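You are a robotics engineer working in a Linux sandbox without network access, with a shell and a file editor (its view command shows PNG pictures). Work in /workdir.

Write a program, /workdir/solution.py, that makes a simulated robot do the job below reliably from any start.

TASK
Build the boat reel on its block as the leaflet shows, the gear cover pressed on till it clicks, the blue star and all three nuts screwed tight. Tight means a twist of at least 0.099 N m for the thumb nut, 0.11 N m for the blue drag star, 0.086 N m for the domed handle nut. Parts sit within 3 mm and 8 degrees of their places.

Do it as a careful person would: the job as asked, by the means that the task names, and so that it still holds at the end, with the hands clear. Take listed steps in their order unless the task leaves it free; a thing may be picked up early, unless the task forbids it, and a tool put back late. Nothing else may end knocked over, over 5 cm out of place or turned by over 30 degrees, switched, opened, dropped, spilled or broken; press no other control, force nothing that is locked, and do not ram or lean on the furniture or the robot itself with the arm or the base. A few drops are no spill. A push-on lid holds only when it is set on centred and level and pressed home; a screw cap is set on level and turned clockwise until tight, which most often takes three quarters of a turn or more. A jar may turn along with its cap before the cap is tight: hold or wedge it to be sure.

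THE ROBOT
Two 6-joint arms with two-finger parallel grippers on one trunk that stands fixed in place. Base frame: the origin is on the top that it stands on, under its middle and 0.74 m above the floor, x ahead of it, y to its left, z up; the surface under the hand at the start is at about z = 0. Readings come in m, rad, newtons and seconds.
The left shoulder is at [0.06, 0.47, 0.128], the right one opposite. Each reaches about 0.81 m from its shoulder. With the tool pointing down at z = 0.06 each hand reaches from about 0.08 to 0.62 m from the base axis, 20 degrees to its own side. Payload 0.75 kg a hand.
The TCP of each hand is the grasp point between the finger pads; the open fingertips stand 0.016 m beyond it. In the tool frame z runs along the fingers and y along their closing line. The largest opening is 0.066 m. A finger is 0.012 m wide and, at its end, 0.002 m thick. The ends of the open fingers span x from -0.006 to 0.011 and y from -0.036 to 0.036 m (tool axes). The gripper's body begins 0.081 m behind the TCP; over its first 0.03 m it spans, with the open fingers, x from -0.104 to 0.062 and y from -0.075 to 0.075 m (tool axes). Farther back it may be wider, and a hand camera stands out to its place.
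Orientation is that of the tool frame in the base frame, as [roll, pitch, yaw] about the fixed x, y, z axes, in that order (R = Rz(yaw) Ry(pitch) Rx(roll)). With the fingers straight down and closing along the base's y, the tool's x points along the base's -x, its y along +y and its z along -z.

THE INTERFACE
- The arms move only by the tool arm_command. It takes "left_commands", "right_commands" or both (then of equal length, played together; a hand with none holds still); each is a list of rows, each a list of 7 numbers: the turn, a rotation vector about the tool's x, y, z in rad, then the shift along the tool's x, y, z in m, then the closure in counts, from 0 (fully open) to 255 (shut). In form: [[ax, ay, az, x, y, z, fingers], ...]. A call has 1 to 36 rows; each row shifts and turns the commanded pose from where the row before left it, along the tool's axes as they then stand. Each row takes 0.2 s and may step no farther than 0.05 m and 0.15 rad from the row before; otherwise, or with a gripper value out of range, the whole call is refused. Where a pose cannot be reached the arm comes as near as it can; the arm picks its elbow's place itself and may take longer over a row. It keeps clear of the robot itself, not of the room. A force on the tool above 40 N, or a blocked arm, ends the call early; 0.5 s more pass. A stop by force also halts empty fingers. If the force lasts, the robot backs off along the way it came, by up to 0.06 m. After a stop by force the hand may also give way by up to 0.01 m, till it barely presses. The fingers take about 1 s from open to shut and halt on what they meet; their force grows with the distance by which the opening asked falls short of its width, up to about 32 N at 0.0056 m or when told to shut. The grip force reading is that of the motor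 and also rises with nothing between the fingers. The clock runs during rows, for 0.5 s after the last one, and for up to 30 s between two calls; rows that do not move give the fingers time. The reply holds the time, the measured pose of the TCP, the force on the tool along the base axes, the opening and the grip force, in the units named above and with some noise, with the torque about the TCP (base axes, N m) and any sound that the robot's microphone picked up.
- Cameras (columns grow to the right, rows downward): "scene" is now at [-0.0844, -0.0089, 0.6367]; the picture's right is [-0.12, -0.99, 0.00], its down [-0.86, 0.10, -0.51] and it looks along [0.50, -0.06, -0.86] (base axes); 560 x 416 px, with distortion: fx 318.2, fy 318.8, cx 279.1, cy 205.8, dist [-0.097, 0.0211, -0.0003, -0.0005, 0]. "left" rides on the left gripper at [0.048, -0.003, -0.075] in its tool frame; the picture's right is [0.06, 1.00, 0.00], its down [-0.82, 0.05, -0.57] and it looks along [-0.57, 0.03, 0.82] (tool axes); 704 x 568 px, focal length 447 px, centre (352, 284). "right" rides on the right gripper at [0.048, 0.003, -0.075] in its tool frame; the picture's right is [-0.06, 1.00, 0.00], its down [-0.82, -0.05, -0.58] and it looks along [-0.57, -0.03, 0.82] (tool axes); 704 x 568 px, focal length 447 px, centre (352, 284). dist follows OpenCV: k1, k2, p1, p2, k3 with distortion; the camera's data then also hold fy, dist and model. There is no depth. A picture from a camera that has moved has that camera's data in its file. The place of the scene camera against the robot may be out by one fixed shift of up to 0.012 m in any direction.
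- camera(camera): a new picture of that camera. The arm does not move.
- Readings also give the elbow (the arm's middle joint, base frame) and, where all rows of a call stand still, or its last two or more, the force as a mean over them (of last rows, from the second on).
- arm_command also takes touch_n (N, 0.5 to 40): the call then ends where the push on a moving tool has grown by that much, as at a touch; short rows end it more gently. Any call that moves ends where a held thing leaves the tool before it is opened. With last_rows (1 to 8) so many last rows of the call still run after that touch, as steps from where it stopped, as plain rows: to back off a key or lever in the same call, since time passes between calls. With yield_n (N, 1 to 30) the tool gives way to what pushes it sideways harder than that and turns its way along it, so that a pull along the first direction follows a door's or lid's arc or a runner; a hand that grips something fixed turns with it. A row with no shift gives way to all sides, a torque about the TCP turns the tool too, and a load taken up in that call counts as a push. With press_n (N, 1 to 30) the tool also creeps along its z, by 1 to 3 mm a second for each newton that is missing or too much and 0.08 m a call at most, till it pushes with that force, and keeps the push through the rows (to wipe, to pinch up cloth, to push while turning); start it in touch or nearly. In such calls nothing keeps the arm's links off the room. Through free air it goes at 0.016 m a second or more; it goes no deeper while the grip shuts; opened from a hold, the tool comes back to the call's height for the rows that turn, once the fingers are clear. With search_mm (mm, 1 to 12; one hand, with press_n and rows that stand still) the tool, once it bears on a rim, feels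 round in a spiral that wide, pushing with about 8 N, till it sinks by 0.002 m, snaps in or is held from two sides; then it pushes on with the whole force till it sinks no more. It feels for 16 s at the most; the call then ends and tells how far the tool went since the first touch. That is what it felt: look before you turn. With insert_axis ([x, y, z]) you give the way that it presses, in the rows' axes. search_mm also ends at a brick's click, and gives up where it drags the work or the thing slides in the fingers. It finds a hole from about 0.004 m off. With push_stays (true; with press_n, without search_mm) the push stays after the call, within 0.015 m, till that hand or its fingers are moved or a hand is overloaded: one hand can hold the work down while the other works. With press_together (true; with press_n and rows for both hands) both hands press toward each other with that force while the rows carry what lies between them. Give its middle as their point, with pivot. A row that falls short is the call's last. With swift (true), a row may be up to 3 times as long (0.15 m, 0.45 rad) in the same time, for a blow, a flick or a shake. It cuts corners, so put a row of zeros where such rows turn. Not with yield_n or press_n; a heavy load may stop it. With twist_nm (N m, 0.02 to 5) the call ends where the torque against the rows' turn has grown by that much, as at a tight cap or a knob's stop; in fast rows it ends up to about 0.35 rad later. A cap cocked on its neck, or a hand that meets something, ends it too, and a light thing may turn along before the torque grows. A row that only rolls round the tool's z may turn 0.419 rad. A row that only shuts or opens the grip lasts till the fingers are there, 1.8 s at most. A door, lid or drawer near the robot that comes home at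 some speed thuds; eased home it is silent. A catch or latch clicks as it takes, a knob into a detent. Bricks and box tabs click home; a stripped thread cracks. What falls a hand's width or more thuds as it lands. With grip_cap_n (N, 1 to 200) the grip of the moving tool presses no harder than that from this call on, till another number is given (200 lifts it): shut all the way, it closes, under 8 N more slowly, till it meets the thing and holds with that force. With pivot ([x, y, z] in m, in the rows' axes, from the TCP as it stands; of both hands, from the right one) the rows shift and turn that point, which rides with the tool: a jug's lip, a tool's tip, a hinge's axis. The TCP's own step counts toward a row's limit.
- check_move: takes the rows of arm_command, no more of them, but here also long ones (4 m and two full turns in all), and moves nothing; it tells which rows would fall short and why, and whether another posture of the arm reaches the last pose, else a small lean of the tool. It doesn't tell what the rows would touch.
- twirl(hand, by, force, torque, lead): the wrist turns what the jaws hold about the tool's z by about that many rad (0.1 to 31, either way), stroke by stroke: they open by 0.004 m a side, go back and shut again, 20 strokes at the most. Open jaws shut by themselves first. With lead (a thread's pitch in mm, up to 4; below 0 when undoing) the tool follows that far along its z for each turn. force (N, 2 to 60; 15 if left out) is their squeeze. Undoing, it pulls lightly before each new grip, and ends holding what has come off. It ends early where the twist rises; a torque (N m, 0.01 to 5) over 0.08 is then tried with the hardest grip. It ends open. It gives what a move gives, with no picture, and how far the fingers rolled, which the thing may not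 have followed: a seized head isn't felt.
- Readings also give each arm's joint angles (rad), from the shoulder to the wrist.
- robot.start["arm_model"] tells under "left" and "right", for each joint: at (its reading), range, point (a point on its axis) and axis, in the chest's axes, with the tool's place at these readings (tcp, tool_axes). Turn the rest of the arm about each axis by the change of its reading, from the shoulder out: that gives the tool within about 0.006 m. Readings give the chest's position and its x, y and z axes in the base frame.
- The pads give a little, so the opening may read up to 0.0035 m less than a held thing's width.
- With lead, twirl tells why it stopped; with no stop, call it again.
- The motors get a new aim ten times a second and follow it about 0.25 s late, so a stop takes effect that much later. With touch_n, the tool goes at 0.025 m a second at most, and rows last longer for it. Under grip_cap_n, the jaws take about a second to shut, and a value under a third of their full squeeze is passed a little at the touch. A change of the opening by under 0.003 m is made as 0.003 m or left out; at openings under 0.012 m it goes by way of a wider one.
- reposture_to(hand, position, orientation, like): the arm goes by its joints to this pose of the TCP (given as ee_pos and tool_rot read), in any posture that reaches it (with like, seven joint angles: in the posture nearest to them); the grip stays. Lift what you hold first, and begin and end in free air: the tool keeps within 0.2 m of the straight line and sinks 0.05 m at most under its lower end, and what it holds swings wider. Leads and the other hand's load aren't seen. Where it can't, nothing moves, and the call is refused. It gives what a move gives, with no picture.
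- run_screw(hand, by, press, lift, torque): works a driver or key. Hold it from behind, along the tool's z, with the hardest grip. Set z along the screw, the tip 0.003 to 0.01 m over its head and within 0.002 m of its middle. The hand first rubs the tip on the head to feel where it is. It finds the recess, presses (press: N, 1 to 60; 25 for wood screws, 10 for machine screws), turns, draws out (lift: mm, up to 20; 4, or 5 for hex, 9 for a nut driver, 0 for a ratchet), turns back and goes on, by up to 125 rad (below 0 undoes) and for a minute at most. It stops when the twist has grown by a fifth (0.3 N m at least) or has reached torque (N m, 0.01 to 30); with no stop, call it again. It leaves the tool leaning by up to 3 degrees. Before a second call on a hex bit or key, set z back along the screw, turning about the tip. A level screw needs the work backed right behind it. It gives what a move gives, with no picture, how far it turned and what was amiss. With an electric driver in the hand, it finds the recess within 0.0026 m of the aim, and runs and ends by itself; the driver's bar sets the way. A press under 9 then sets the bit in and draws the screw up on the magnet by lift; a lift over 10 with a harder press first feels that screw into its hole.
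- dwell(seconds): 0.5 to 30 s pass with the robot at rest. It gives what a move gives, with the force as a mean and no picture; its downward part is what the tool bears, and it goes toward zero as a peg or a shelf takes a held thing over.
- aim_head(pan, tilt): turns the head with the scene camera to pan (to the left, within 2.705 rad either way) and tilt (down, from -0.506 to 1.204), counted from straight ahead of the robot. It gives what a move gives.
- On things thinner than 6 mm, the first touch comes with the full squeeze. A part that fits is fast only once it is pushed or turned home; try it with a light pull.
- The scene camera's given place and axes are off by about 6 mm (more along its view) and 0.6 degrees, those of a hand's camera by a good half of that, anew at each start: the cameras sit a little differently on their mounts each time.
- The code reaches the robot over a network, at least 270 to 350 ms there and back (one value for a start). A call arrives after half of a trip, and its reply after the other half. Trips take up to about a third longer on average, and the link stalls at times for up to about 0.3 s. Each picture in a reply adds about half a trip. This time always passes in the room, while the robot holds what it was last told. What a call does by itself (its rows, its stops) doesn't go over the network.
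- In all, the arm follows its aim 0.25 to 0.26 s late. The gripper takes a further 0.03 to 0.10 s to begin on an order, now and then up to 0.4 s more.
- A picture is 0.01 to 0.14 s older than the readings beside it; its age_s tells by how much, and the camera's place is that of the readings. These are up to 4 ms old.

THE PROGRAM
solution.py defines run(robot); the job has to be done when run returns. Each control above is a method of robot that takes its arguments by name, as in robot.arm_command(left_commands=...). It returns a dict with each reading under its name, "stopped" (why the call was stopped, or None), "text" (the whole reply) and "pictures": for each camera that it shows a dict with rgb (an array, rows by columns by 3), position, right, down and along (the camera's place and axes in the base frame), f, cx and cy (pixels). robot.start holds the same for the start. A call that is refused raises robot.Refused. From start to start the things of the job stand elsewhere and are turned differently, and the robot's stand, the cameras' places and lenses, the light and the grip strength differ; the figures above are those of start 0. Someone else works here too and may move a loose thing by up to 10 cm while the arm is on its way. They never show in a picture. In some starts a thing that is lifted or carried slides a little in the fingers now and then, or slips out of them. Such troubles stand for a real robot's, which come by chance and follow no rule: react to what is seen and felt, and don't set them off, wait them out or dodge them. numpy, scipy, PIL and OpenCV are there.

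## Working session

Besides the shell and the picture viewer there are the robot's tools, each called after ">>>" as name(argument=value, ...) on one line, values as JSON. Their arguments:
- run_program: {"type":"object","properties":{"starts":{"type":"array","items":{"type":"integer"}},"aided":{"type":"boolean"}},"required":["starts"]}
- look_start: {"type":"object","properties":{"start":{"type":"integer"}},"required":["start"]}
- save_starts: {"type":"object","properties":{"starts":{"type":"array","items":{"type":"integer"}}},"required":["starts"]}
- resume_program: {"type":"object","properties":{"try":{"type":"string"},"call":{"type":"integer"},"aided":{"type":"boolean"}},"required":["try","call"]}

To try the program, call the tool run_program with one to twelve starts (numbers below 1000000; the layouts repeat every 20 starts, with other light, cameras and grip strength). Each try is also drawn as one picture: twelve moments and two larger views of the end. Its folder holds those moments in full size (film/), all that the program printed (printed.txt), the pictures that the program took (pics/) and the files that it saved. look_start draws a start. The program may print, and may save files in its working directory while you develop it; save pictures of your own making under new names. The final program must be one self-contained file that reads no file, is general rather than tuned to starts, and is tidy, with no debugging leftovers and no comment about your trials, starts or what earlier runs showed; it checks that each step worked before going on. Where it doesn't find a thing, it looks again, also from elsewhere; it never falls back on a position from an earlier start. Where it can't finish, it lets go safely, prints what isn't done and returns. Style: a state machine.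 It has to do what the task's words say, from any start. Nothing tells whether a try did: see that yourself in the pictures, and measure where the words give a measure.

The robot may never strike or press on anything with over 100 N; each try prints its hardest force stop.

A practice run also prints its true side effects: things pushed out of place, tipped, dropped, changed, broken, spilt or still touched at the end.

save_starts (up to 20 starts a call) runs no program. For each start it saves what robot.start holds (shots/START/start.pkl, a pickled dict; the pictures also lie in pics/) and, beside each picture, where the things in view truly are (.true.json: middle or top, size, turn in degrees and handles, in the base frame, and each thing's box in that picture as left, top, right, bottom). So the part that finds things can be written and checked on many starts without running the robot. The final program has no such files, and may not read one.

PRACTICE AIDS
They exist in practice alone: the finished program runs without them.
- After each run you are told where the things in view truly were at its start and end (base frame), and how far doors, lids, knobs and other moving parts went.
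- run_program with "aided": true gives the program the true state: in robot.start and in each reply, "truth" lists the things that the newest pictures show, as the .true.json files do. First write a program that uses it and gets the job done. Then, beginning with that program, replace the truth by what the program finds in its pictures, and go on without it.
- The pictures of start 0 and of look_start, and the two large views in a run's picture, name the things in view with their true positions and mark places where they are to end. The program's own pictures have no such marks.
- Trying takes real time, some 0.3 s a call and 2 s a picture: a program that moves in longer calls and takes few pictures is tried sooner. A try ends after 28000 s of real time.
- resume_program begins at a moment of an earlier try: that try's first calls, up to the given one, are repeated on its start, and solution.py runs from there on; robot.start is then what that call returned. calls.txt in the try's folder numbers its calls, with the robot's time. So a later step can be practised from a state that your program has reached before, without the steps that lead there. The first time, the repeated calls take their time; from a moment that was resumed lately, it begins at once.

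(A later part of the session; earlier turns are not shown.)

```bash
cd /workdir && cat src/52_kinds.py src/55_plan.py
```

```text
# ---------------------------------------------------------------- how each kind of part is held, and where it goes

LEANS = (0, -10, 10, -20, 20, -30, 30, -40, 40, 50)
SMALL_LEANS = (-3, 3, -5, 5, -7, 7)
TIPPING_LEANS = (-43, 47, -50, 90, -90, 130, 137, 140, -130, -133, -140, 180)
ROUND = 24


def rim_points(x0, x1, y0, y1, z, spacing):
    """Points round a level rectangle, in m; all is given in mm."""
    xs, ys = (np.linspace(a, b, math.ceil((b - a) / spacing) + 1) for a, b in ((x0, x1), (y0, y1)))
    return np.array([(x, y, z) for x in xs for y in ys if x in (xs[0], xs[-1]) or y in (ys[0], ys[-1])]) * MM


def finger_points(width, gap):
    """The room that the fingers need to close from gap to width, in the tool frame."""
    one = np.vstack([rim_points(-2.6 - 0.358 * back, 7.6 + 0.2 * back, width * 500, gap * 500 + 2 + 0.447 * back,
                                16 - back, 5 + back / 5) for back in (0, 3, 7, 12, 18, 25, 33, 43, 55, 70)])
    return np.vstack([one, one * [1, -1, 1]])


HAND_POINTS = np.vstack(
    [rim_points(-28, 28, -75, 75, z, 15) for z in (-70, -95)] + [rim_points(-9, 9, -60, 60, -70, 15)]
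    + [rim_points(-104, -28, -22, 22, z, 15) for z in (-85, -112, -140)]
    + [rim_points(36, 62, -20, 20, z, 14) for z in (-66, -100)]
    + [rim_points(-35, 35, -35, 35, z, 24) for z in (-130, -165, -200, -235)])


class Hold(Pose):
    """The tool's pose in a part's axes, with the width between the fingers and a cost for being insecure."""

    def __init__(self, point, R, pad, width, cost):
        super().__init__((np.array(point) - R @ pad) * MM, R)
        self.width, self.cost = width, cost


class Kind:
    """A kind of part. Lengths are given in mm.

    The fingers close across width at the point grip, along the part's y turned by each of sides, with
    their tips depth beyond it, or least at need. twins is the number of turns about z that leave the
    part the same.
    """

    def __init__(self, name, shape, width, grip, depth, least, twins=ROUND, sides=(0,), two_ended=False, torque=0.0):
        self.name, self.shape, self.width, self.twins = name, shape, width * MM, twins
        self.grip, self.depth, self.least, self.sides = np.array(grip) * MM, depth, least, sides
        self.two_ended, self.torque = two_ended, torque
        self.height, self.radius = shape.skin[:, 2].max(), np.linalg.norm(shape.skin[:, :2], axis=1).max()
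        self.rolls = twins == ROUND and self.height > 1.3 * self.radius
        self.fingers = finger_points(self.width, min(max(self.width, self.height * self.rolls) + 6 * MM, OPEN))
        leans = LEANS + SMALL_LEANS * bool(torque) + TIPPING_LEANS * bool(self.rolls)
        self.holds = [self._hold(side, lean, short) for side in sides for lean in leans for short in (0, 2)]

    def _hold(self, side, lean, short, aside=0.0, higher=0.0, spin=0.0):
        R = rot_z((side + spin) * DEG) @ DOWN @ rot_y(lean * DEG)
        middle = 0.5 if self.torque and abs(lean) < 15 else 2.5
        cost = 0.4 * short + 0.15 * aside ** 2 + 0.1 * higher ** 2 + abs(wrap(side, 90)) / 20
        return Hold(self.grip / MM + higher * UP, R, [middle + aside, 0, 16 - self.depth + short], self.width, cost)

    def odd_holds(self, count=500):
        """Less usual holds, for a part in a tight spot: off the middle, shallow, or by its ends."""
        rng, holds = np.random.default_rng(0), []
        for k in range(count):
            lean = rng.uniform(-180, 180) if self.rolls and k % 2 else rng.uniform(-45, 52)
            lying = 50 < abs(lean) < 130
            holds.append(self._hold(rng.choice(self.sides), lean, rng.uniform(0, self.depth - self.least), rng.uniform(-3, 3),
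                                    rng.uniform(-3, 3) * lying, rng.uniform(-7.5, 7.5) * (self.twins == ROUND)))
            if self.rolls and k % 5 == 0:
                side, aside = rng.choice([1, -1]), rng.uniform(-3, 3)
                R = rot_z(rng.uniform(-0.8, 0.8)) @ np.array([[0, 0, 1], [side, 0, 0], [0, side, 0]])
                holds.append(Hold(self.height * 500 * UP, R, [2.5 + aside, 0, rng.uniform(11, 14)], self.height, 1 + 0.15 * aside ** 2))
        return holds

    def likenesses(self, pose):
        """The poses in which the part is the same as in this one. A round one gets its y level."""
        if self.twins == ROUND and pose.tilt > 2 * DEG:
            pose = pose * Pose(R=rot_z(math.atan2(pose.R[2, 1], pose.R[2, 0])))
        ends = [Pose()] + [Pose([0, 0, self.height], rot_y(math.pi))] * self.two_ended
        return [pose * end * Pose(R=rot_z(2 * math.pi * k / self.twins)) for end in ends for k in range(self.twins)]


def make_kinds():
    return {kind.name: kind for kind in (
        Kind("spool", spool_shape(), 49.4, (0, 0, 32), 10, 5, two_ended=True),
        Kind("side plate", plate_shape(), 57.4, (0, -9, 4), 6, 2, twins=1, sides=(90, -90)),
        Kind("thumb nut", thumb_nut_shape(), 15.8, (0, 0, 9.5), 5, 0, torque=0.099),
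        Kind("main gear", gear_shape(), 35.8, (0, 0, 6), 3.5, 0.5, two_ended=True),
        Kind("pinion", pinion_shape(), 12.8, (0, 0, 8), 4.5, 0, two_ended=True),
        Kind("black disc", black_disc_shape(), 30, (0, 0, 2), 3.5, 0.5, two_ended=True),
        Kind("steel disc", steel_disc_shape(), 30, (0, 0, 2), 3.5, 0.5, two_ended=True),
        Kind("gear cover", cover_shape(), 47, (0, 1, 16), 8, -1, twins=1, sides=(90, -90, 75, 105, -75, -105)),
        Kind("sleeve", sleeve_shape(), 13.8, (0, 0, 10.5), 4.5, 0, two_ended=True),
        Kind("drag star", star_shape(), 42.2, (0, -4.9, 4.5), 5.5, 2, twins=5, sides=(0, 180), torque=0.11),
        Kind("crank", crank_shape(), 17.6, (0, 0, 2), 3.5, 0.5, twins=2, sides=(90,)),
        Kind("domed nut", domed_nut_shape(), 15.8, (0, 0, 6), 3.5, 0.5, torque=0.086))}


class Seat:
    """Where a part goes: on a pin of the host, at (x, y, z) in the host's axes. Lengths are given in mm.

    rims are the heights of the ends and shoulders that it has to pass, and leave is how far over the
    seat it is let go or its thread starts.
    """

    def __init__(self, kind, host, x, y, z, rims, leave):
        self.kind, self.host, self.point = kind, host, np.array([x, y, z]) * MM
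        self.rims, self.leave = [(rim - z) * MM for rim in rims], leave * MM
        self.top = self.rims[0]


# In the leaflet's order.
SEATS = (
    Seat("spool", "frame", 0, 0, 43.6, [106.4], 2),
    Seat("side plate", "frame", 0, 0, 84.5, [106.4, 102.3], 1.5),
    Seat("thumb nut", "frame", 21.9, 23.7, 92.5, [102.3], 6),
    Seat("thumb nut", "frame", -21.9, 23.7, 92.5, [102.3], 6),
    Seat("main gear", "side plate", 0, -24.5, 8, [64, 53.5], 2),
    Seat("pinion", "frame", 0, 0, 92.5, [106.4], 3),
    Seat("black disc", "side plate", 0, -24.5, 17, [64, 53.5], 5),
    Seat("steel disc", "side plate", 0, -24.5, 21, [64, 53.5], 3),
    Seat("gear cover", "side plate", 0, -24.5, 8, [64], 2),
    Seat("sleeve", "side plate", 0, -24.5, 25, [64, 53.5], 4),
    Seat("drag star", "side plate", 0, -24.5, 41, [64, 53.5], 8),
    Seat("crank", "side plate", 0, -24.5, 53.5, [64], 2),
    Seat("domed nut", "side plate", 0, -24.5, 57.5, [64], 3))
# ---------------------------------------------------------------- planning

REGRASP_COST = 4.0
HOVER = 0.035


def disc(radius):
    return cv2.getStructuringElement(cv2.MORPH_ELLIPSE, (2 * radius + 1, 2 * radius + 1))


class Terrain:
    """The height of all that stands on the table, by the millimetre, grown by several margins."""

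    CORNER, SIZE = np.array([-0.45, -0.68]), (900, 1360)

    def __init__(self, ground, bodies):
        self.heights = ground.copy()
        for body in bodies:
            points = body.pose(body.shape.skin)
            np.maximum.at(self.heights.reshape(-1), self.cells(points), points[:, 2].astype(np.float32))
        self.grown, last = {}, 0
        for margin in (1, 3, 6, 12):
            self.grown[margin] = cv2.dilate(self.grown.get(last, self.heights), disc(margin - last))
            last = margin

    @classmethod
    def bare(cls, base, leaflet):
        """The heights of the board with its stands, the leaflet behind it and the robot's own feet."""
        x, y = np.indices(cls.SIZE) + cls.CORNER[:, None, None] / MM
        heights = np.where((np.abs(x) <= 150) & (np.abs(y) <= 275), 14.0, 0.0)
        behind = leaflet.R[0, 0] * (x - leaflet.p[0] / MM) + leaflet.R[1, 0] * (y - leaflet.p[1] / MM)
        heights = np.maximum(heights, np.clip(1.95 * behind, 0, 270) * (np.abs(y) < 300))
        for cx, cy, half_x, half_y, top in STANDS:
            heights[(np.abs(x - cx) <= half_x) & (np.abs(y - cy) <= half_y)] = top
        for foot, radius, top in (((0, 0, 0), 72, 20), ((0, 0, 0), 38, 600), (SHOULDER, 95, 260), (SHOULDER * [1, -1, 1], 95, 260)):
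            centre = base(foot) / MM
            heights[np.hypot(x - centre[0], y - centre[1]) < radius] = top
        return (heights * MM).astype(np.float32)

    def cells(self, points):
        index = ((points[..., :2] - self.CORNER.astype(points.dtype)) * 1000 + 0.5).astype(np.int32)
        return np.clip(index[..., 0], 0, self.SIZE[0] - 1) * self.SIZE[1] + np.clip(index[..., 1], 0, self.SIZE[1] - 1)

    def headroom(self, points, p, R, margins):
        """For each margin and tool pose: how far the lowest of the tool's points is over the terrain."""
        world = points.astype(np.float32) @ R.astype(np.float32).transpose(0, 2, 1) + p.astype(np.float32)[:, None]
        cells = self.cells(world)
        return [(world[..., 2] - self.grown[margin].reshape(-1)[cells]).min(axis=1) for margin in margins]

    def crowding(self, fingers, p, R):
        """The cost of being near things at these tool poses; infinite at a collision."""
        costs = []
        for first in range(0, len(p), 500):
            some = slice(first, first + 500)
            at1, at3, at6 = self.headroom(fingers, p[some], R[some], (1, 3, 6))
            hand6, hand12 = self.headroom(HAND_POINTS, p[some], R[some], (6, 12))
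            cost = 1.5 * (at1 < 1.9 * MM) + 2.0 * (at3 < 0.5 * MM) + 0.7 * (at6 < 0) + 1.5 * (hand12 < 12 * MM)
            costs.append(np.where((at1 < 0.9 * MM) | (hand6 < 4 * MM), np.inf, cost))
        return np.concatenate(costs) if costs else np.zeros(0)

    def free_spots(self, radius, count=8):
        """Places on the board with room round them, spread over its middle."""
        free = cv2.distanceTransform((np.abs(self.heights - BOARD_TOP) < 1 * MM).astype(np.uint8), cv2.DIST_L2, 5) * MM
        grid = np.array([(x, y, BOARD_TOP) for x in np.arange(-0.09, 0.11, 0.008) for y in np.arange(-0.24, 0.241, 0.008)])
        room = free.reshape(-1)[self.cells(grid)] - radius
        worth = np.where(room > 12 * MM, np.minimum(room, 0.035) - 0.1 * np.abs(grid[:, 1]), -np.inf)
        spots = []
        while len(spots) < count and worth.max() > -np.inf:
            spots.append(grid[np.argmax(worth)])
            worth[np.linalg.norm(grid - spots[-1], axis=1) < 0.055] = -np.inf
        return spots


def approach(R):
    """The way up from a grip that keeps the fingers off the part: square to their closing line."""
    return unit(UP - R[..., 1] * R[..., 2:, 1])


def strain(arm, p, R, care):
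    """The cost of the arm's posture: a stretched arm is inexact, and joints need room."""
    room, bend = arm.room(p, R), arm.joints_for(p, R)[..., 2]
    cost = care * (np.maximum(1.3 - bend, 0) / 0.3) ** 2 + 0.5 * np.maximum(1 - room / 0.06, 0) ** 2
    return np.where(room > 0.004, cost, np.inf)


def hold_costs(arm, terrain, kind, poses, holds, rise=HOVER, care=0.5, upright=0.0):
    """The cost of holding a part at each of the poses (rows) by each of the holds (columns), and rising from there."""
    part_p, part_R = np.array([pose.p for pose in poses]), np.array([pose.R for pose in poses])
    R = (part_R[:, None] @ np.array([hold.R for hold in holds])).reshape(-1, 3, 3)
    p = (part_p[:, None] + np.array([hold.p for hold in holds]) @ part_R.transpose(0, 2, 1)).reshape(-1, 3)
    lean, cost = np.arccos(np.clip(-R[:, 2, 2], -1, 1)), np.full(len(p), np.inf)
    k = np.flatnonzero((lean < 54 * DEG) & (np.abs(R[:, 2, 1]) < 0.48))
    high = p[k] + rise * approach(R[k])
    cost[k] = (np.maximum(strain(arm, p[k], R[k], care), strain(arm, high, R[k], care * (rise != HOVER)))
               + (lean[k] / (35 * DEG)) ** 2 + upright * (lean[k] / (4 * DEG)) ** 2 + 8 * R[k, 2, 1] ** 2)
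    k = np.flatnonzero(cost < 60)
    cost[k] += terrain.crowding(kind.fingers, p[k], R[k])
    k = np.flatnonzero((cost < 60) & (np.abs(R[:, 2, 1]) > 0.05))
    cost[k] += terrain.crowding(kind.fingers, p[k] + 0.6 * HOVER * approach(R[k]), R[k])
    return np.where(cost < 60, cost, np.inf).reshape(len(poses), len(holds))


class Plan:
    """The cheapest way to bring a part to its seat: straight, or by setting it down and taking it anew."""

    def __init__(self, arms, terrain, kind, seat, place, straight=True):
        self.arms, self.terrain, self.kind, self.seat, self.straight = arms, terrain, kind, seat, straight
        spins = ROUND if kind.torque else kind.twins
        self.seats = [place * Pose(R=rot_z(2 * math.pi * k / spins)) for k in range(spins)]
        self.stages, self.stage_values = [], np.zeros(0)

    def _seat_costs(self, arm, holds):
        return hold_costs(arm, self.terrain, self.kind, [pose.shifted(self.seat.leave * UP) for pose in self.seats], holds,
                          self.seat.top - self.seat.leave + 8 * MM, care=2.0, upright=bool(self.kind.torque))

    def _onward(self, arm, holds):
        """The cost of the rest of the way, for each seat and stage (rows) and each hold (columns)."""
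        costs = self._seat_costs(arm, holds) + (0 if self.straight else np.inf)
        if not self.stages:
            return costs
        return np.vstack([costs, hold_costs(arm, self.terrain, self.kind, self.stages, holds) + self.stage_values[:, None]])

    def _add_stages(self, tipped):
        """Work out, for places where the part could be set down, what it costs to go on from there."""
        kind, groups = self.kind, []
        for n, spot in enumerate(self.terrain.free_spots(kind.radius)):
            for k in range(12):
                ways = [(Pose(), 0 if kind.twins == ROUND else k)]
                if tipped and kind.rolls:
                    lying = Pose([-kind.height / 2, 0, kind.radius], rot_y(math.pi / 2))
                    ways += [(lying, 20 + k), (lying * Pose(R=rot_z(math.pi)), 20 + k)]
                    ways += [(Pose(kind.height * UP, rot_y(math.pi)), 40)] * (kind.name == "thumb nut")
                self.stages += [Pose(spot, rot_z(k * 30 * DEG)) * way for way, _ in ways]
                groups += [50 * n + group for _, group in ways]
        if not self.stages:
            return
        costs = [hold_costs(arm, self.terrain, kind, self.stages, kind.holds) for arm in self.arms]
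        onward = [self._seat_costs(arm, kind.holds).min(axis=0) for arm in self.arms]
        own = np.array([hold.cost for hold in kind.holds])
        for _ in range(4):
            best = np.full(max(groups) + 1, np.inf)
            for cost, rest in zip(costs, onward):
                np.minimum.at(best, groups, (cost + own + rest).min(axis=1))
            self.stage_values = best[groups] + REGRASP_COST
            onward = [np.minimum(rest, (cost + self.stage_values[:, None]).min(axis=0)) for cost, rest in zip(costs, onward)]

    def _best_grasp(self, likenesses, holds, shun):
        options = [(np.inf, None)]
        for arm in self.arms:
            picks = hold_costs(arm, self.terrain, self.kind, likenesses, holds) + [hold.cost for hold in holds]
            for R in (R for shunned_arm, R in shun if shunned_arm is arm):
                alike = np.einsum("lij,hij->lh", [like.R.T @ R for like in likenesses], [hold.R for hold in holds]) > 2.85
                picks += 4.0 * alike
            usable = [k for k in np.argsort(picks.min(axis=0))[:80] if np.isfinite(picks[:, k].min())]
            if usable:
                totals = picks[:, usable].min(axis=0) + self._onward(arm, [holds[k] for k in usable]).min(axis=0)
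                k = usable[np.argmin(totals)]
                options.append((totals.min(), (arm, likenesses[np.argmin(picks[:, k])], holds[k], picks[:, k].min())))
        return min(options, key=lambda option: option[0])

    def grasp(self, pose, shun=()):
        """The arm, a likeness of the part's pose and the hold on that; or None. Tool poses like those in shun cost more."""
        likenesses = self.kind.likenesses(pose)
        self.cost, best = self._best_grasp(likenesses, self.kind.holds, shun)
        if self.cost > REGRASP_COST + 1:
            self._add_stages(tipped=pose.tilt > 60 * DEG)
            self.cost, best = self._best_grasp(likenesses, self.kind.holds, shun)
        if best is None or best[3] > 5:
            self.cost, best = min((self.cost, best), self._best_grasp(likenesses, self.kind.odd_holds(), shun),
                                  key=lambda option: option[0])
        return best and best[:3]

    def destination(self, arm, hold):
        """Where to bring the part that the arm holds so: the pose, and whether that is its seat; or None."""
        costs = self._onward(arm, [hold])[:, 0]
        if costs.min() > REGRASP_COST + 3 and not self.stages:
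            self._add_stages(tipped=hold.R[2, 2] > -0.6)
            costs = self._onward(arm, [hold])[:, 0]
        best = np.argmin(costs)
        return ((self.seats + self.stages)[best], best < len(self.seats)) if np.isfinite(costs[best]) else None


def route(arm, terrain, goal, points):
    """Joint readings that lead the tool up, over everything with these of its points, and down to goal."""
    end = arm.joints_for(goal.p, goal.R)
    count = math.ceil(max(np.abs((end - arm.q) * [20, 20, 16, 10, 10, 8]).max(), 1))
    plain = [arm.pose_at(q) for q in np.linspace(arm.q, end, count + 1)]
    R = np.array([pose.R for pose in plain])
    shoulder = arm.base.value(SHOULDER * [1, arm.mirror, 1])
    wrists = np.array([pose.p for pose in plain]) - HAND * R[:, :, 2] - shoulder
    reach, lifts = np.maximum(np.linalg.norm(wrists, axis=1), 0.58), np.zeros(count + 1)
    for _ in range(4):
        height = wrists[:, 2] + lifts
        inward = np.minimum(np.sqrt(np.maximum(reach ** 2 - height ** 2, 0)) / np.linalg.norm(wrists[:, :2], axis=1), 1)
        p = shoulder + np.c_[wrists[:, :2] * inward[:, None], height] + HAND * R[:, :, 2]
        lack = 12 * MM - terrain.headroom(points, p, R, (12,))[0]
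        if lack.max() < 1 * MM:
            break
        needs = maximum_filter1d(lifts + np.clip(lack, 0, 0.12), 3)
        lifts = np.minimum(np.maximum.accumulate(needs), np.maximum.accumulate(needs[::-1])[::-1])
    across = np.clip(arm.joints_for(p, R), JOINTS_LOW - 0.1, JOINTS_HIGH)
    across[:, 5] = np.linspace(arm.q[5], end[5], count + 1)
    rise = arm.line(arm.q, arm.pose_at(across[0]), 0.025, False) if lifts[0] > 1 * MM else []
    return rise + list(across[1:]) + arm.line(across[-1], goal, 0.02, True)


def vantage(arm, terrain, point, distance, shun=()):
    """The cost and the tool pose of a good view of the point from that far, unlike the views from the eyes in shun."""
    mount = arm.camera.place.value
    R = np.array([level(yaw * DEG) @ rot_y(lean * DEG) for yaw in range(0, 360, 15) for lean in (-10, 0, 10, 20, 30)])
    p = point - R @ mount([0, -0.1 * distance, distance])
    sights = unit(p + R @ mount.p - point)
    cost = strain(arm, p, R, 0.3) + 4 * (1 - sights[:, 2]) + 0.15 * np.abs(arm.joints_for(p, R) - arm.q).sum(axis=1)
    for eye in shun:
        cost += 3 * np.exp((sights @ unit(eye - point) - 1) / 0.1)
    rays = point + np.linspace(0.015, distance, 30)[:, None, None] * sights
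    cost += 3 * (terrain.grown[6].reshape(-1)[terrain.cells(rays)] > rays[..., 2] + 10 * MM).any(axis=0)
    cost[terrain.headroom(np.vstack([HAND_POINTS, finger_points(OPEN, OPEN)]), p, R, (12,))[0] < 25 * MM] = np.inf
    return cost.min(), Pose(p[np.argmin(cost)], R[np.argmin(cost)])
```

```bash
cd /workdir && cat src/60_cell.py src/70_hand.py
```

```text
# ---------------------------------------------------------------- the work place

class Trouble(Exception):
    """A step did not work."""


def spread(shift, turn, height=None, spin=None):
    """The six sigmas of a pose, from mm and degrees."""
    return np.array([shift * MM, shift * MM, (shift if height is None else height) * MM,
                     turn * DEG, turn * DEG, (turn if spin is None else spin) * DEG])


def board_in(view):
    """The pose of the board in a view from the head, or None."""
    cues = colour_cues(cv2.blur(view.rgb, (3, 3)))
    pixels = np.stack(np.meshgrid(np.arange(view.width), np.arange(view.height)), -1)
    places = view.on_level(pixels, BOARD_TOP)
    near = (places[..., 0] > 0.02) & (places[..., 0] < 0.6) & (np.abs(places[..., 1]) < 0.45)
    if near.sum() < 1000:
        return None
    low, high = np.percentile(cues[near, BLUE], [30, 90])
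    blue = cv2.morphologyEx((near & (cues[..., BLUE] > (low + high) / 2)).astype(np.uint8), cv2.MORPH_OPEN, np.ones((5, 5)))
    count, labels, stats, _ = cv2.connectedComponentsWithStats(blue)
    if count < 2:
        return None
    flat = places[labels == 1 + np.argmax(stats[1:, cv2.CC_STAT_AREA])][:, :2]
    centre, size, angle = cv2.minAreaRect(flat.astype(np.float32))
    if abs(max(size) - 0.545) > 0.04 or abs(min(size) - 0.295) > 0.04:
        return None
    return Pose([*centre, 0], rot_z(wrap(angle * DEG + (size[0] > size[1]) * math.pi / 2, math.pi)))


class Part(Placed):
    """One of the reel's parts."""

    def __init__(self, belief, kind, pose, sigma):
        super().__init__(belief, kind.shape, pose, sigma)
        self.kind, self.seat = kind, None

    def loosen(self, *sigmas, **more):
        self.belief.loosen(self.place, spread(*sigmas, **more))


class Cell:
    """The robot and what it knows of its surroundings, in the board's axes."""

    def __init__(self, robot):
        self.robot, self.belief, self.kinds = robot, Belief(), make_kinds()
        self.arms, self.parts, self.working = [], [], None

    def find_board(self):
        """Spread the arms, look down with the head and set up the board's axes."""
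        self.arms = [Arm(self.robot, side, self.belief, Pose()) for side in ("left", "right")]
        for arm in self.arms:
            arm.renew_aim()
            arm.go(self.parking(arm), pace=0.04)
        for pan, tilt in ((0, 1.1), (0.15, 1.0), (-0.15, 1.2)):
            self.robot.aim_head(pan=pan, tilt=tilt)
            view = View(self.robot.camera(camera="scene")["pictures"]["scene"])
            board = board_in(view)
            if board:
                break
        else:
            raise Trouble("the board is not to be seen")
        self.base = board.inv()
        for arm in self.arms:
            arm.base.value = self.base
        self.board = Placed(self.belief, board_shape(), Pose(), np.zeros(6))
        self.frame = Placed(self.belief, frame_shape(), Pose(SPINDLE), spread(0.3, 0, 0, 0.2))
        self.head = Placed(self.belief, None, self.base * view.pose, spread(10, 1))
        self.ground = Terrain.bare(self.base, Pose([0.168, 0, 0]))
        return view

    @staticmethod
    def parking(arm):
        return arm.base.value * Pose([0.32, -0.47 * arm.mirror, 0.24], DOWN)

    def bodies(self):
        return [self.board, self.frame, *self.parts]

    def terrain(self, without=None):
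        return Terrain(self.ground, [self.frame] + [part for part in self.parts if part is not without and part.carrier not in self.arms])

    def place_of(self, seat):
        """The pose of a part that sits on this seat."""
        host = self.frame if seat.host == "frame" else next(part for part in self.parts if part.kind.name == seat.host)
        return host.pose * Pose(seat.point)

    def jolt(self):
        """The frame's block stands loose, and may have shifted under a touch."""
        self.belief.loosen(self.frame.place, spread(0.4, 0, 0, 0.3))

    def look(self, arm):
        """Take a picture with the hand's camera and fit what is known to it. Parts that are not there are left out."""
        view, bodies, before = arm.picture(), self.bodies(), self.belief.snapshot()
        view.support = dict(zip(bodies, self.belief.absorb(view, arm.camera, bodies)))
        view.absent = [part for part in self.parts if view.support[part][1] > 10 and view.support[part][0] < 0.4]
        if view.absent:
            self.belief.restore(before)
            self.belief.absorb(view, arm.camera, [body for body in bodies if body not in view.absent], view.absent)
        return view

    def travel(self, arm, goal):
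        """Bring the tool to goal over all that stands in the way, with the other arm parked."""
        if self.working not in (arm, None):
            self.travel(self.working, self.parking(self.working))
        self.working = arm
        if not arm.aim_known:
            arm.renew_aim()
        loads = [part.place.value(part.shape.skin[::23]) for part in self.parts if part.carrier is arm]
        arm.drive(route(arm, self.terrain(), goal, np.vstack([HAND_POINTS, finger_points(arm.gap, arm.gap), *loads])))
        if arm.diverted:
            raise Trouble("the arm was stopped on its way")

    def calibrate(self, arm):
        """Learn where the camera sits on the hand and what the joints' readings are off by."""
        out = -arm.mirror
        self.travel(arm, Pose([0.0, out * 0.12, 0.24], level(arm.mirror * 1.2)))
        view = arm.picture()
        view.free[:] = True
        self.belief.absorb(view, arm.camera, [arm.fingers], widest=18)
        view = arm.picture()
        self.belief.lock_on(view, arm.camera, self.bodies())
        self.belief.absorb(view, arm.camera, self.bodies())
        for x, y, z, yaw in ((-0.03, 0.07, 0.19, 1.2), (-0.04, 0.04, 0.17, 2.4), (-0.04, 0.03, 0.16, 0.0),
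                             (0.04, 0.12, 0.12, 2.0), (-0.05, 0.15, 0.1, 1.4)):
            arm.go(Pose([x, out * y, z], level(arm.mirror * yaw)))
            self.look(arm)
            if z == 0.19:
                arm.learn_friction()
# ---------------------------------------------------------------- handling one part

PITCH = 1 * MM
STROKE = 4.9


class Handling:
    """What one arm does with one part."""

    def __init__(self, cell, arm, part):
        self.cell, self.arm, self.part, self.kind = cell, arm, part, part.kind
        self.seat, self.target = None, Pose()

    @property
    def place(self):
        """Where the part is to go: target counts from its seat, if it has one."""
        return self.cell.place_of(self.seat) * self.target if self.seat else self.target

    @property
    def offset(self):
        """The part's pose as seen from where it is to go."""
        return self.place.inv() * self.part.pose

    def holding(self, up):
        """The tool pose at which the held part is that far over its place."""
        return self.place.shifted(up * (self.place.R[:, 2] if self.seat else UP)) * self.part.place.value.inv()

    def look(self):
        view = self.cell.look(self.arm)
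        if self.part in view.absent:
            raise Trouble(f"the {self.kind.name} is not where it was")
        return view

    def check(self):
        if self.arm.diverted:
            raise Trouble(f"the arm was stopped with the {self.kind.name}")

    def opening(self, tool, width):
        """The widest handy gap for which the fingers have room at this tool pose."""
        terrain = self.cell.terrain(self.part)
        for spare in (14, 11, 8, 6):
            gap = min(width + spare * MM, OPEN)
            if terrain.headroom(finger_points(width, gap), tool.p[None], tool.R[None], (3,))[0][0] > 0.9 * MM:
                break
        return gap

    def close_on(self, width):
        self.arm.grip(0)
        if not -4.5 * MM < self.arm.gap - width < 3 * MM:
            raise Trouble(f"the fingers did not close on the {self.kind.name}")

    def pick(self, likeness, hold):
        arm, part = self.arm, self.part
        part.place.value, self.hold = likeness, hold

        def goal(up):
            tool = part.pose * hold
            return tool.shifted(up * approach(tool.R))

        self.cell.travel(arm, goal(HOVER))
        arm.grip(self.opening(goal(0), hold.width), 0)
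        self.look()
        arm.go(goal(0.4 * HOVER), pace=0.01)
        self.look()
        arm.go(goal(0), pace=0.005)
        self.check()
        self.look()
        arm.settle(goal(0), TIP * UP, 0.6 * MM, 3)
        self.close_on(hold.width)
        part.hand_to(arm)
        part.loosen(0.7, 1.5)
        self.look()
        arm.go(arm.pose.shifted(0.025 * approach(arm.pose.R)), pace=0.008)
        self.check()
        part.loosen(0.4, 1)
        self.look()

    def carry(self, up):
        """Bring the part over its place, and see how it lies in the fingers by now."""
        self.cell.travel(self.arm, self.holding(up + 12 * MM))
        self.part.loosen(0.4, 1)
        self.look()
        self.arm.go(self.holding(up + 1 * MM), pace=0.005)
        self.check()
        self.look()

    def centre(self, up):
        """Hold the part exactly over its place."""
        for _ in range(4):
            self.arm.settle(self.holding(up), self.part.place.value.p, 0.3 * MM, 4)
            self.check()
            self.look()
            if np.linalg.norm(self.offset.p[:2]) < 0.4 * MM:
                break

    def lower(self, up):
        way = self.offset.p[2] - up
        if way > 0.5 * MM:
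            self.arm.go(self.holding(up), pace=max(1.5 * MM, way / 10), free=False)
            self.check()

    def press(self, force, **options):
        """Push straight down on the part's place."""
        axis = self.arm.pose.R.T @ -self.place.R[:, 2]
        reply = self.arm.send([self.arm.still] * (2 if options else 15), press_n=force, insert_axis=axis.tolist(), **options)
        self.part.loosen(0.7, 2)
        self.cell.jolt()
        self.look()
        return reply

    def slide_on(self):
        """Lower the part along its pin, feeling for the way where it catches on a rim."""
        for rim in self.seat.rims:
            if self.offset.p[2] > rim + 4 * MM:
                self.lower(rim + 2 * MM)
            self.lower(max(rim - 5 * MM, self.seat.leave - 1.5 * MM))
            if self.offset.p[2] > rim - 1.7 * MM:
                self.press(6, search_mm=2)
            if self.offset.p[2] > rim - 1.7 * MM:
                return False
        self.lower(self.seat.leave)
        return True

    def let_go(self):
        arm, part = self.arm, self.part
        arm.grip(self.opening(arm.pose, self.hold.width), 1)
        part.hand_to(self.seat and self.cell.frame)
        arm.go(arm.pose.shifted(0.03 * approach(arm.pose.R)), pace=0.01)

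    def _rolled(self, upright, roll, pivot, sunk=0.0):
        """The tool rolled from the orientation upright, with its point pivot on the part's axis."""
        R = upright @ rot_z(roll)
        return Pose(self.place([0, 0, self.offset.p[2] + self.kind.grip[2] - sunk]) - R @ pivot, R)

    def screw(self):
        """Turn the part down its thread, stroke by stroke, till it is tight."""
        arm, part, kind = self.arm, self.part, self.kind
        upright = arm.pose.R @ rot_z(-arm.mirror * arm.q[5])
        pivot = part.place.value(kind.grip[2] * UP)
        part.hand_to(self.cell.frame)
        for stroke in range(20):
            first, yaw = arm.mirror * arm.q[5], part.pose.yaw
            rolls = np.arange(first, min(first + STROKE, 2.8), 0.144)[1:]
            if len(rolls) > 2:
                poses = [self._rolled(upright, roll, pivot, (roll - first) * PITCH / (2 * math.pi)) for roll in rolls]
                assert np.linalg.norm(poses[0].p - arm.pose.p) < 4 * MM
                arm.drive([arm.joints_for(pose.p, pose.R) for pose in poses], free=False, rest=3, twist_nm=1.5 * kind.torque)
            turned = arm.mirror * arm.q[5] - first
            part.place.value *= Pose(-turned * PITCH / (2 * math.pi) * UP, rot_z(-turned))
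            part.loosen(0.2, 0.5, 0.5, 2)
            self.cell.jolt()
            stopped = arm.reply["stopped"]
            self.note("stroke %.2f" % turned)
            if stopped:
                for _ in range(4):
                    arm.drive([arm.q + [0, 0, 0, 0, 0, arm.mirror * 0.05]], free=False, rest=8)
                    self.note("proof")
            arm.grip(min(2 * kind.radius + 10 * MM, OPEN), 0)
            if stopped:
                return
            pivot = np.array([0.5 * MM, math.copysign(kind.grip[1], pivot[1]), TIP - kind.depth * MM])
            roll = -2.2
            if kind.twins != ROUND:
                hold_yaw = Pose(R=(part.pose * self.hold).R @ DOWN).yaw
                roll += wrap(Pose(R=upright @ rot_z(roll) @ DOWN).yaw - hold_yaw + 0.2, 2 * math.pi / kind.twins) - 0.2
            centred = pivot * [1, 0, 1]
            arm.go(self._rolled(upright, arm.mirror * arm.q[5], centred), self._rolled(upright, roll, centred), free=False)
            self.look()
            arm.settle(self._rolled(upright, roll, pivot), pivot, 0.8 * MM, 3)
            self.close_on(kind.width)
            self.note("gripped")
```

```bash
cd /workdir && cat solution.py dev/lib.py dev/harness.py dev/x2.py dev/job.py dev/truthpose.py dev/t_plan.py tools/L.py tools/rec.py
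```

```text
import sys; sys.path.insert(0,'/workdir/dev')
import lib, harness
exec(open('/workdir/dev/x2.py').read(),lib.__dict__)
exec(open('/workdir/dev/job.py').read(),lib.__dict__)
def run(robot):
    sys.stdout=sys.stderr=open("log.txt","w",buffering=1)
    lib.job(harness.Recorder(robot))
"""Loads the parts of the program into one namespace for offline work."""
import glob,os,json,pickle,sys
for _f in sorted(glob.glob('/workdir/src/*.py')): exec(compile(open(_f).read(),_f,'exec'))
from PIL import Image
np.set_printoptions(precision=2,suppress=True,linewidth=220,legacy="1.25")
def loadpic(png):
    d=json.load(open(png[:-4]+'.json')); d['rgb']=np.array(Image.open(png).convert('RGB')); return d
def draw(view,edges,scale=2,crop=None,spread=1.0):
    im=np.clip(view.rgb,0,255).astype(np.uint8).copy(); im[~view.free]//=2
    x0,y0,x1,y1=crop or (0,0,view.width,view.height)
    im=cv2.resize(im[y0:y1,x0:x1],None,fx=scale,fy=scale,interpolation=cv2.INTER_CUBIC)
    for e in edges:
        if not len(e.points): continue
        m,w,world,_=e.match(view.pose,e.body.pose,spread)
        px=view.project(world)[0]
        for p,ww in zip(px,w/np.maximum(e.weights,1e-6)):
            c=((p-[x0,y0]+0.5)*scale-0.5)*16
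            cv2.circle(im,(int(c[0]),int(c[1])),16,(0,255,0) if ww>0.5 else (255,0,255),-1,cv2.LINE_AA,4)
    return im
def tile(ims,cols,out='/workdir/pics/m.png'):
    h=max(i.shape[0] for i in ims);w=max(i.shape[1] for i in ims)
    W=np.zeros((h*((len(ims)+cols-1)//cols),w*cols,3),np.uint8)
    for k,i in enumerate(ims): W[k//cols*h:k//cols*h+i.shape[0],k%cols*w:k%cols*w+i.shape[1]]=i
    Image.fromarray(W).save(out)
def label(im,t): cv2.putText(im,str(t),(3,14),cv2.FONT_HERSHEY_SIMPLEX,0.5,(255,255,0),1,cv2.LINE_AA); return im
def ortho(view,pose,x0,x1,y0,y1,z,s=6,grid=10,gamma=0.7):
    """Top view in a part's axes (mm): picture right = -y, up = +x."""
    Y,X=np.meshgrid(np.arange(y1,y0,-1/s),np.arange(x1,x0,-1/s))
    P=pose(np.stack([X,Y,np.full_like(X,z)],-1)*MM)
    im=view.sample(view.project(P)[0]); im=(255*(np.clip(im,0,255)/255)**gamma).astype(np.uint8).copy()
    for x in range(int(np.ceil(x0/grid))*grid,int(x1)+1,grid):
        cv2.putText(im,str(x),(0,int((x1-x)*s)+3),0,0.35,(255,255,0))
        for y in range(int(np.ceil(y0/grid))*grid,int(y1)+1,grid): cv2.circle(im,(int(round((y1-y)*s)),int(round((x1-x)*s))),1,(0,255,0),-1)
    for y in range(int(np.ceil(y0/grid))*grid,int(y1)+1,grid): cv2.putText(im,str(y),(int((y1-y)*s)-8,im.shape[0]-3),0,0.35,(255,255,0))
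    return im
def plot(series,title='',w=560,h=260,lines=False):
    """series: list of (x,y[,colour])"""
    im=np.full((h,w,3),255,np.uint8); X=np.concatenate([s[0] for s in series]);Y=np.concatenate([s[1] for s in series])
    x0,x1,y0,y1=X.min(),X.max()+1e-9,Y.min(),Y.max()+1e-9
    fx=lambda x:int(40+(x-x0)/(x1-x0)*(w-50)); fy=lambda y:int(h-18-(y-y0)/(y1-y0)*(h-30))
    def ticks(a,b):
        s=10**np.floor(np.log10((b-a)/3)); s*=[1,2,5,10][np.searchsorted([1.5,3,7],(b-a)/5/s)]; return np.arange(np.ceil(a/s)*s,b,s)
    for t in ticks(x0,x1): cv2.line(im,(fx(t),0),(fx(t),h-16),(220,)*3); cv2.putText(im,'%g'%round(t,6),(fx(t)-8,h-4),0,.35,(0,0,0))
    for t in ticks(y0,y1): cv2.line(im,(36,fy(t)),(w,fy(t)),(220,)*3); cv2.putText(im,'%g'%round(t,6),(2,fy(t)+3),0,.35,(0,0,0))
    for k,s in enumerate(series):
        c=[(200,0,0),(0,0,220),(0,150,0),(200,120,0),(150,0,150),(0,150,150)][k%6]; P=[(fx(a),fy(b)) for a,b in zip(s[0],s[1])]
        for p in P: cv2.circle(im,p,2,c,-1)
        if lines: cv2.polylines(im,[np.array(P)],False,c,1,cv2.LINE_AA)
    cv2.putText(im,title,(44,12),0,.45,(0,0,0)); return im
"""Development only: records all calls, replays them offline."""
import pickle, copy, numpy as np, cv2, os
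def pack(r):
    r=dict(r)
    if r.get('pictures'): r['pictures']={k:dict(v,rgb=cv2.imencode('.png',np.ascontiguousarray(v['rgb']),[cv2.IMWRITE_PNG_COMPRESSION,1])[1]) for k,v in r['pictures'].items()}
    return r
def unpack(r):
    r=dict(r)
    if r.get('pictures'): r['pictures']={k:dict(v,rgb=cv2.imdecode(v['rgb'],1)) for k,v in r['pictures'].items()}
    return r
class Recorder:
    def __init__(s,robot,name='rec.pkl'):
        s._r=robot; s.start=robot.start; s.Refused=robot.Refused; s._f=open(name,'wb'); s.n=0; s.note('start',{},pack(robot.start))
    def note(s,name,kw,r): pickle.dump((name,kw,r),s._f); s._f.flush()
    def __getattr__(s,name):
        if name.startswith('_'): raise AttributeError(name)
        def f(**kw):
            r=getattr(s._r,name)(**kw); s.n+=1; s.note(name,kw,pack(r)); return r
        return f
    def __reduce__(s): return (str,('robot',))
def records(path):
    f=open(path,'rb')
    while True:
        try: yield pickle.load(f)
        except EOFError: return
class End(Exception): pass
class Replay:
    """Gives back the recorded replies; calls are matched by name in order."""
    class Refused(Exception): pass
        s.L=[l for l in records(path) if l[0]!='note']; s.start=unpack(s.L[0][2]); s.n=0
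    def note(s,*a): pass
    def __getattr__(s,name):
        if name.startswith('_'): raise AttributeError(name)
        def f(**kw):
            if s.n+1>=len(s.L): raise End()
            if name=='camera':
                while s.L[s.n+1][0]!='camera':
                    s.n+=1
                    if s.n+1>=len(s.L): raise End()
            elif s.L[s.n+1][0]=='camera':
                return next(l[2] for l in s.L[s.n::-1] if l[0]!='camera')
            s.n+=1; return unpack(s.L[s.n][2])
        return f
    def __reduce__(s): return (str,('robot',))
exec(open('/workdir/dev/truthpose.py').read())
import time
def true_things(cell):
    T=cell.robot.camera(camera='scene')['truth']
    T=T['things'] if isinstance(T,dict) else T
    if not hasattr(cell,'B'): cell.B=np.array([t for t in T if t['name']=='steel drag disc'][0]['centre'])*[1,1,0]-[.085,0,0]
    return [dict(t,centre=np.array(t['centre'])-cell.B) for t in T]
def seed(cell,T):
    for t in T:
        if t['name'] not in NAMES: continue
        k=cell.kinds[NAMES[t['name']]]; pose=true_pose(t,k); flat=t['tilt']<.05
        cell.parts.append(Part(cell.belief,k,pose,spread(1.2,.2 if flat else 3,.3 if flat else 1,2)))
def save(cell,name):
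    n=cell.robot.n+getattr(cell,'n0',0); cell.saved_n=n
    pickle.dump(cell,open(f'{name}.pkl','wb')); print('== checkpoint',name,'call',n,os.getcwd())
def load(robot,path):
    cell=pickle.load(open(glob.glob('/workdir/runs/'+path+'.pkl')[0],'rb')); cell.robot=robot; cell.n0=cell.saved_n
    for a in cell.arms: a.robot=robot
    return cell
NSHOT=[0]; FOCUS=[None]; VERBOSE=[1]
_look=Cell.look
def look(cell,arm):
    focus=FOCUS[0]; before=arm.pose; pb=focus.place.value if focus else None
    v=_look(cell,arm); bs=cell.bodies(); NSHOT[0]+=1; tag=sys._getframe(2 if sys._getframe(1).f_code.co_name=='look' else 1).f_code.co_name
    im=draw(v,[Edges(v,b,bs,3) for b in bs],scale=1); label(im,f'{NSHOT[0]} {tag}'); Image.fromarray(im).save(f'L{NSHOT[0]:03d}.jpg',quality=90)
    if VERBOSE[0]: print(f'  look {NSHOT[0]} {tag}: arm',(arm.pose.minus(before)[:3]*1e3),('part %s sup %.2f/%d'%(focus.place.value.minus(pb)*([1e3]*3+[1/DEG]*3),*v.support[focus]) if focus in v.support else ''),'ABSENT '+str([p.kind.name for p in v.absent]) if v.absent else '')
    return v
Cell.look=look
def st(arm,tag,part=None,place=None):
    r=arm.reply; s=arm.side; rel=(place().inv()*part.pose if place else part.pose) if part else None
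    print(f'  {tag}: t={r["t"]:.0f} gap %.1f f %.1f'%(arm.gap*1e3,r[s+'_finger_force']),'F',np.array(r[s+'_ft_force']),(r['stopped'] or '')[:60],('part %s tilt %.1f yaw %.1f'%(rel.p*1e3,rel.tilt/DEG,rel.yaw/DEG) if part else ''),*[l for l in r['text'].split('\n') if 'sound' in l or 'hear' in l or 'click' in l])
def extra(arm): print('    |'+'\n    |'.join(l for l in arm.reply['text'].split('\n') if not l.startswith(('left_','right_','t:','chest','head')) and 'joints allow' not in l))
def truth_of(cell,name):
    for t in true_things(cell):
        if NAMES.get(t['name'])==name and np.linalg.norm((t['centre']-SPINDLE)[:2])<.06: print('  TRUE',name,np.round((t['centre']-SPINDLE)*1e3,1),t['foot_top_z'],'yaw',t['yaw'],'tilt',t['tilt'],{k:v for k,v in t.items() if k not in('name','centre','size','yaw','tilt','foot_top_z','box')} or '')
def setup(robot):
    cell=Cell(robot); cell.scene=cell.find_board(); seed(cell,true_things(cell)); VERBOSE[0]=0
    for arm in cell.arms: cell.calibrate(arm)
    VERBOSE[0]=1; return cell
def note(h,tag):
    arm=h.arm; r=arm.reply; s=arm.side; rel=h.offset
    print(f'  {tag}: t={r["t"]:.0f} gap %.1f'%(arm.gap*1e3),'Mz %.2f'%r[s+'_moment'][2],'Fz %.0f'%r[s+'_ft_force'][2],'part %s tilt %.1f yaw %.1f'%(rel.p*1e3,rel.tilt/DEG,rel.yaw/DEG),'tip',(h.place.inv()(arm.pose(TIP*UP))*1e3),(r['stopped'] or '')[:70],*[l for l in r['text'].split('\n') if not l.startswith(('left_','right_','t:','chest','head','stopped')) and 'joints allow' not in l])
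Handling.note=note
def noted(name):
    f=getattr(Handling,name)
    def g(h,*a,**k):
        FOCUS[0]=h.part
        try: return f(h,*a,**k)
        finally: h.note(name+' '+' '.join('%.1f'%(x*1e3 if x<1 else x) for x in a if isinstance(x,(int,float))))
    setattr(Handling,name,g)
for _n in ('pick','centre','lower','press'): noted(_n)
def fetch(cell,seat):
    """Picks the part for this seat and holds it over the pin."""
    part=next(p for p in cell.parts if p.kind.name==seat.kind and not p.seat); FOCUS[0]=part; print('#',seat.kind)
    for _ in range(4):
        plan=Plan(cell.arms,cell.terrain(part),part.kind,seat,cell.place_of(seat)); arm,like,hold=plan.grasp(part.pose)
        h=Handling(cell,arm,part); h.pick(like,hold)
        dest,final=plan.destination(arm,part.place.value.inv())
        if final: break
        print('  stage'); h.target=dest; h.carry(.004); h.lower(-.0005); h.let_go(); part.loosen(.5,.5); h.look()
    h.seat=seat; h.target=cell.place_of(seat).inv()*dest
    h.carry(seat.top+.002); h.centre(seat.top+.002); print('  ',arm.side,'q',arm.q,'lean %.1f'%(math.acos(-arm.pose.R[2,2])/DEG))
    return h
def finish(h):
    cell,arm,part=h.cell,h.arm,h.part
    h.let_go(); part.place.value=cell.frame.pose.inv()*h.place*Pose(R=rot_z(h.offset.yaw)); cell.jolt(); cell.belief.forget(part.place,spread(.5,1,1.5,2)); part.seat=h.seat
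    cell.look(arm); h.note('left'); print('  frame',(cell.frame.pose.p-SPINDLE)*1e3,'%.1f'%(cell.frame.pose.yaw/DEG)); truth_of(cell,h.seat.kind)
def mount(cell,seat):
    h=fetch(cell,seat); cell.h=h
    if not h.slide_on(): raise Trouble('stuck')
    if h.kind.torque: h.screw()
    if h.kind.name=='gear cover':
        for f in (12,20,28): h.press(f)
    finish(h); save(cell,'s%d'%SEATS.index(seat))
def job(robot):
    t0=time.time(); cell=Cell(robot); scene=cell.find_board(); T=true_things(cell); VERBOSE[0]=0; views=[]
    def keep(v,tag): views.append((tag,cv2.imencode('.png',np.clip(v.rgb,0,255).round().astype(np.uint8))[1],v.f,v.centre,v.pose.p,v.pose.R,np.packbits(v.free)))
    scene.pose=cell.head.pose; keep(scene,'scene')
    def lk(cell,arm): v=_look(cell,arm); keep(v,'look'); return v
    Cell.look=lk
    for arm in cell.arms:
        cell.calibrate(arm); ter=cell.terrain()
        for x,y in ((.13,.07),(.36,.06),(.36,.28),(.15,.27)):
            c,g=vantage(arm,ter,cell.base([x,-arm.mirror*y,0]),.27); print(arm.side,x,y,c)
            if np.isfinite(c): cell.travel(arm,g); keep(_look(cell,arm),'survey')
    T+=[t for t in true_things(cell) if not any(o['name']==t['name'] and np.linalg.norm(o['centre']-t['centre'])<.01 for o in T)]
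    pickle.dump((T,views,cell.base.p,cell.base.R),open('survey.pkl','wb')); print('real',time.time()-t0,'cpu',time.process_time())
NAMES={'spool with yellow line':'spool','steel pinion':'pinion','brass main gear':'main gear','black drag disc':'black disc','steel drag disc':'steel disc','brass spacer sleeve':'sleeve','crank handle':'crank','thumb nut':'thumb nut','black gear cover':'gear cover','blue drag star':'drag star','domed handle nut':'domed nut','side plate':'side plate'}
def true_pose(t,kind,B=np.zeros(3)):
    """Roughly, from the truth's rounded figures."""
    c=np.array(t['centre'])-B; n=kind.name; yaw=t['yaw']*DEG+math.pi/2; tilt=t['tilt']*DEG
    mid={'side plate':[0,-.0112,.032],'gear cover':[0,.0062,.011],'drag star':[0,-.002,.0045],'crank':[0,0,.0135]}.get(n,[0,0,kind.height/2])
    if tilt>2.5: R=rot_x(math.pi)
    elif tilt>1: R=rot_z(yaw-math.pi/2)@rot_x(math.pi/2)
    elif tilt>.05:
        out=np.array([0,np.sign(c[1]),0]) if abs(c[1])-.275>abs(c[0])-.15 else np.array([np.sign(c[0]),0,0])
        R=rot(np.cross(UP,out)*tilt)@rot_z(yaw)
    else: R=rot_z(yaw)
    p=c-R@mid
    if tilt<.05: p[2]=t['foot_top_z'][0]
    return Pose(p,R)
import sys,time; sys.path.insert(0,'/workdir/dev'); sys.path.insert(0,'/workdir/tools')
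from lib import *
from truth import things
exec(open('/workdir/dev/truthpose.py').read())
K=make_kinds()
class R0: start=pickle.load(open('/workdir/shots/0/start.pkl','rb'))
def trial(s,seed,verbose=True):
    rng=np.random.default_rng(seed); T=things(s); B=np.array([t for t in T if t['name']=='steel drag disc'][0]['centre'])*[1,1,0]-[.085,0,0]
    bel=Belief(); arms=[Arm(R0,side,bel,Pose(-B)) for side in('left','right')]
    for a in arms: a.offsets.value=rng.normal(size=6)*np.array([1.3,1,1.2,3,1.8,3])*DEG
    l=([t for t in T if 'leaflet' in t['name']]+[dict(centre=B+[.289,0,0],yaw=-90)])[0]; ground=Terrain.bare(Pose(-B),Pose(np.array(l['centre'])-B-[.0965,0,0],rot_z((l['yaw']+90)*DEG))); frame=Body(frame_shape(),Pose(SPINDLE)); parts=[]
    for t in T:
        if t['name'] in NAMES: k=K[NAMES[t['name']]]; b=Body(k.shape,true_pose(t,k,B)); b.kind=k; b.done=False; parts.append(b)
    out=[]; worst=0
    place=lambda seat:Pose(SPINDLE)*Pose([0,0,.0845*(seat.host!='frame')])*Pose(seat.point)
    built=[Body(K[seat.kind].shape,place(seat)) for seat in SEATS]
    for part in parts:
        if np.linalg.norm((part.pose.p-SPINDLE)[:2])<.15 and part.kind.rolls or part.kind.name=='gear cover':
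            n=[seat.kind for seat in SEATS].index(part.kind.name); rest=[frame]+[p for p in parts if p is not part]
            late=Plan(arms,Terrain(ground,rest+built[:n]),part.kind,SEATS[n],place(SEATS[n])); late.grasp(part.pose)
            if late.cost>8:
                now=Plan(arms,Terrain(ground,rest),part.kind,SEATS[n],place(SEATS[n]),False); g=now.grasp(part.pose)
                if now.cost<late.cost-1: part.pose=now.destination(g[0],g[2])[0]; out.append('EARLY %s %.0f/%.0f'%(part.kind.name,now.cost,late.cost))
    for seat in SEATS:
        part=next(p for p in parts if p.kind.name==seat.kind and not p.done); host=frame if seat.host=='frame' else next(p for p in parts if p.kind.name==seat.host)
        txt=''
        for n in range(5):
            ter=Terrain(ground,[frame]+[p for p in parts if p is not part]); plan=Plan(arms,ter,part.kind,seat,host.pose*Pose(seat.point))
            g=plan.grasp(part.pose)
            if not g: txt+=' NO GRASP'; break
            arm,like,hold=g; d=plan.destination(arm,hold); lean=lambda P:round(math.acos(-(P*hold).R[2,2])/DEG)
            if not d: txt+=' NO DEST'; break
            txt+=' %s%d>%d'%(arm.side[0],lean(like),lean(d[0]))+('[%.0f]'%plan.cost if n==0 else ''); part.pose=d[0]; worst=max(worst,plan.cost)
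            if d[1]: txt+='b%.1f'%(arm.joints_for((d[0]*hold).p+seat.top*UP,(d[0]*hold).R)[2]-.196); break
        else: txt+=' LOOP'
        part.pose=host.pose*Pose(seat.point); part.done=True; out+=[seat.kind.split()[0][:5]+txt]*bool(txt.count('>')!=1 or plan.cost>6)
    print(s,' | '.join(out))
t0=time.time()
for s in eval(sys.argv[1]): trial(s,s+int(sys.argv[2]))
print(time.time()-t0)
import sys,glob; from PIL import Image
run=sys.argv[1]; d=sorted(glob.glob(f'/workdir/runs/{run}*'))[-1]; ns=[int(a) for a in sys.argv[2:]]
ims=[Image.open(f'{d}/L{n:03d}.jpg').crop((102,60,602,500)) for n in ns]; c=min(len(ims),3); W=Image.new('RGB',(500*c,440*((len(ims)+c-1)//c)))
for k,i in enumerate(ims): W.paste(i,(k%c*500,k//c*440))
W.save('/workdir/pics/m.png')
import sys,glob; sys.path.insert(0,'/workdir/dev'); import harness,numpy as np
d=sorted(glob.glob(f'/workdir/runs/{sys.argv[1]}*'))[-1]; L=list(harness.records(d+'/rec.pkl'))
for n in eval('list(range(len(L)))['+sys.argv[2]+']'):
    name,kw,r=L[n]; s='left' if 'left_commands' in kw or kw.get('hand')=='left' or kw.get('camera')=='left' else 'right'
    rows=kw.get(s+'_commands',[]); print(n,name,s,len(rows),{k:v for k,v in kw.items() if 'commands' not in k and k not in('hand','camera','like','position','orientation')},r.get('t'),r.get(s+'_ee_pos'),r.get(s+'_finger_gap'),r.get(s+'_ft_force'),r.get('stopped') or '',*[l for l in r.get('text','').split('\n') if 'sound' in l])
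```

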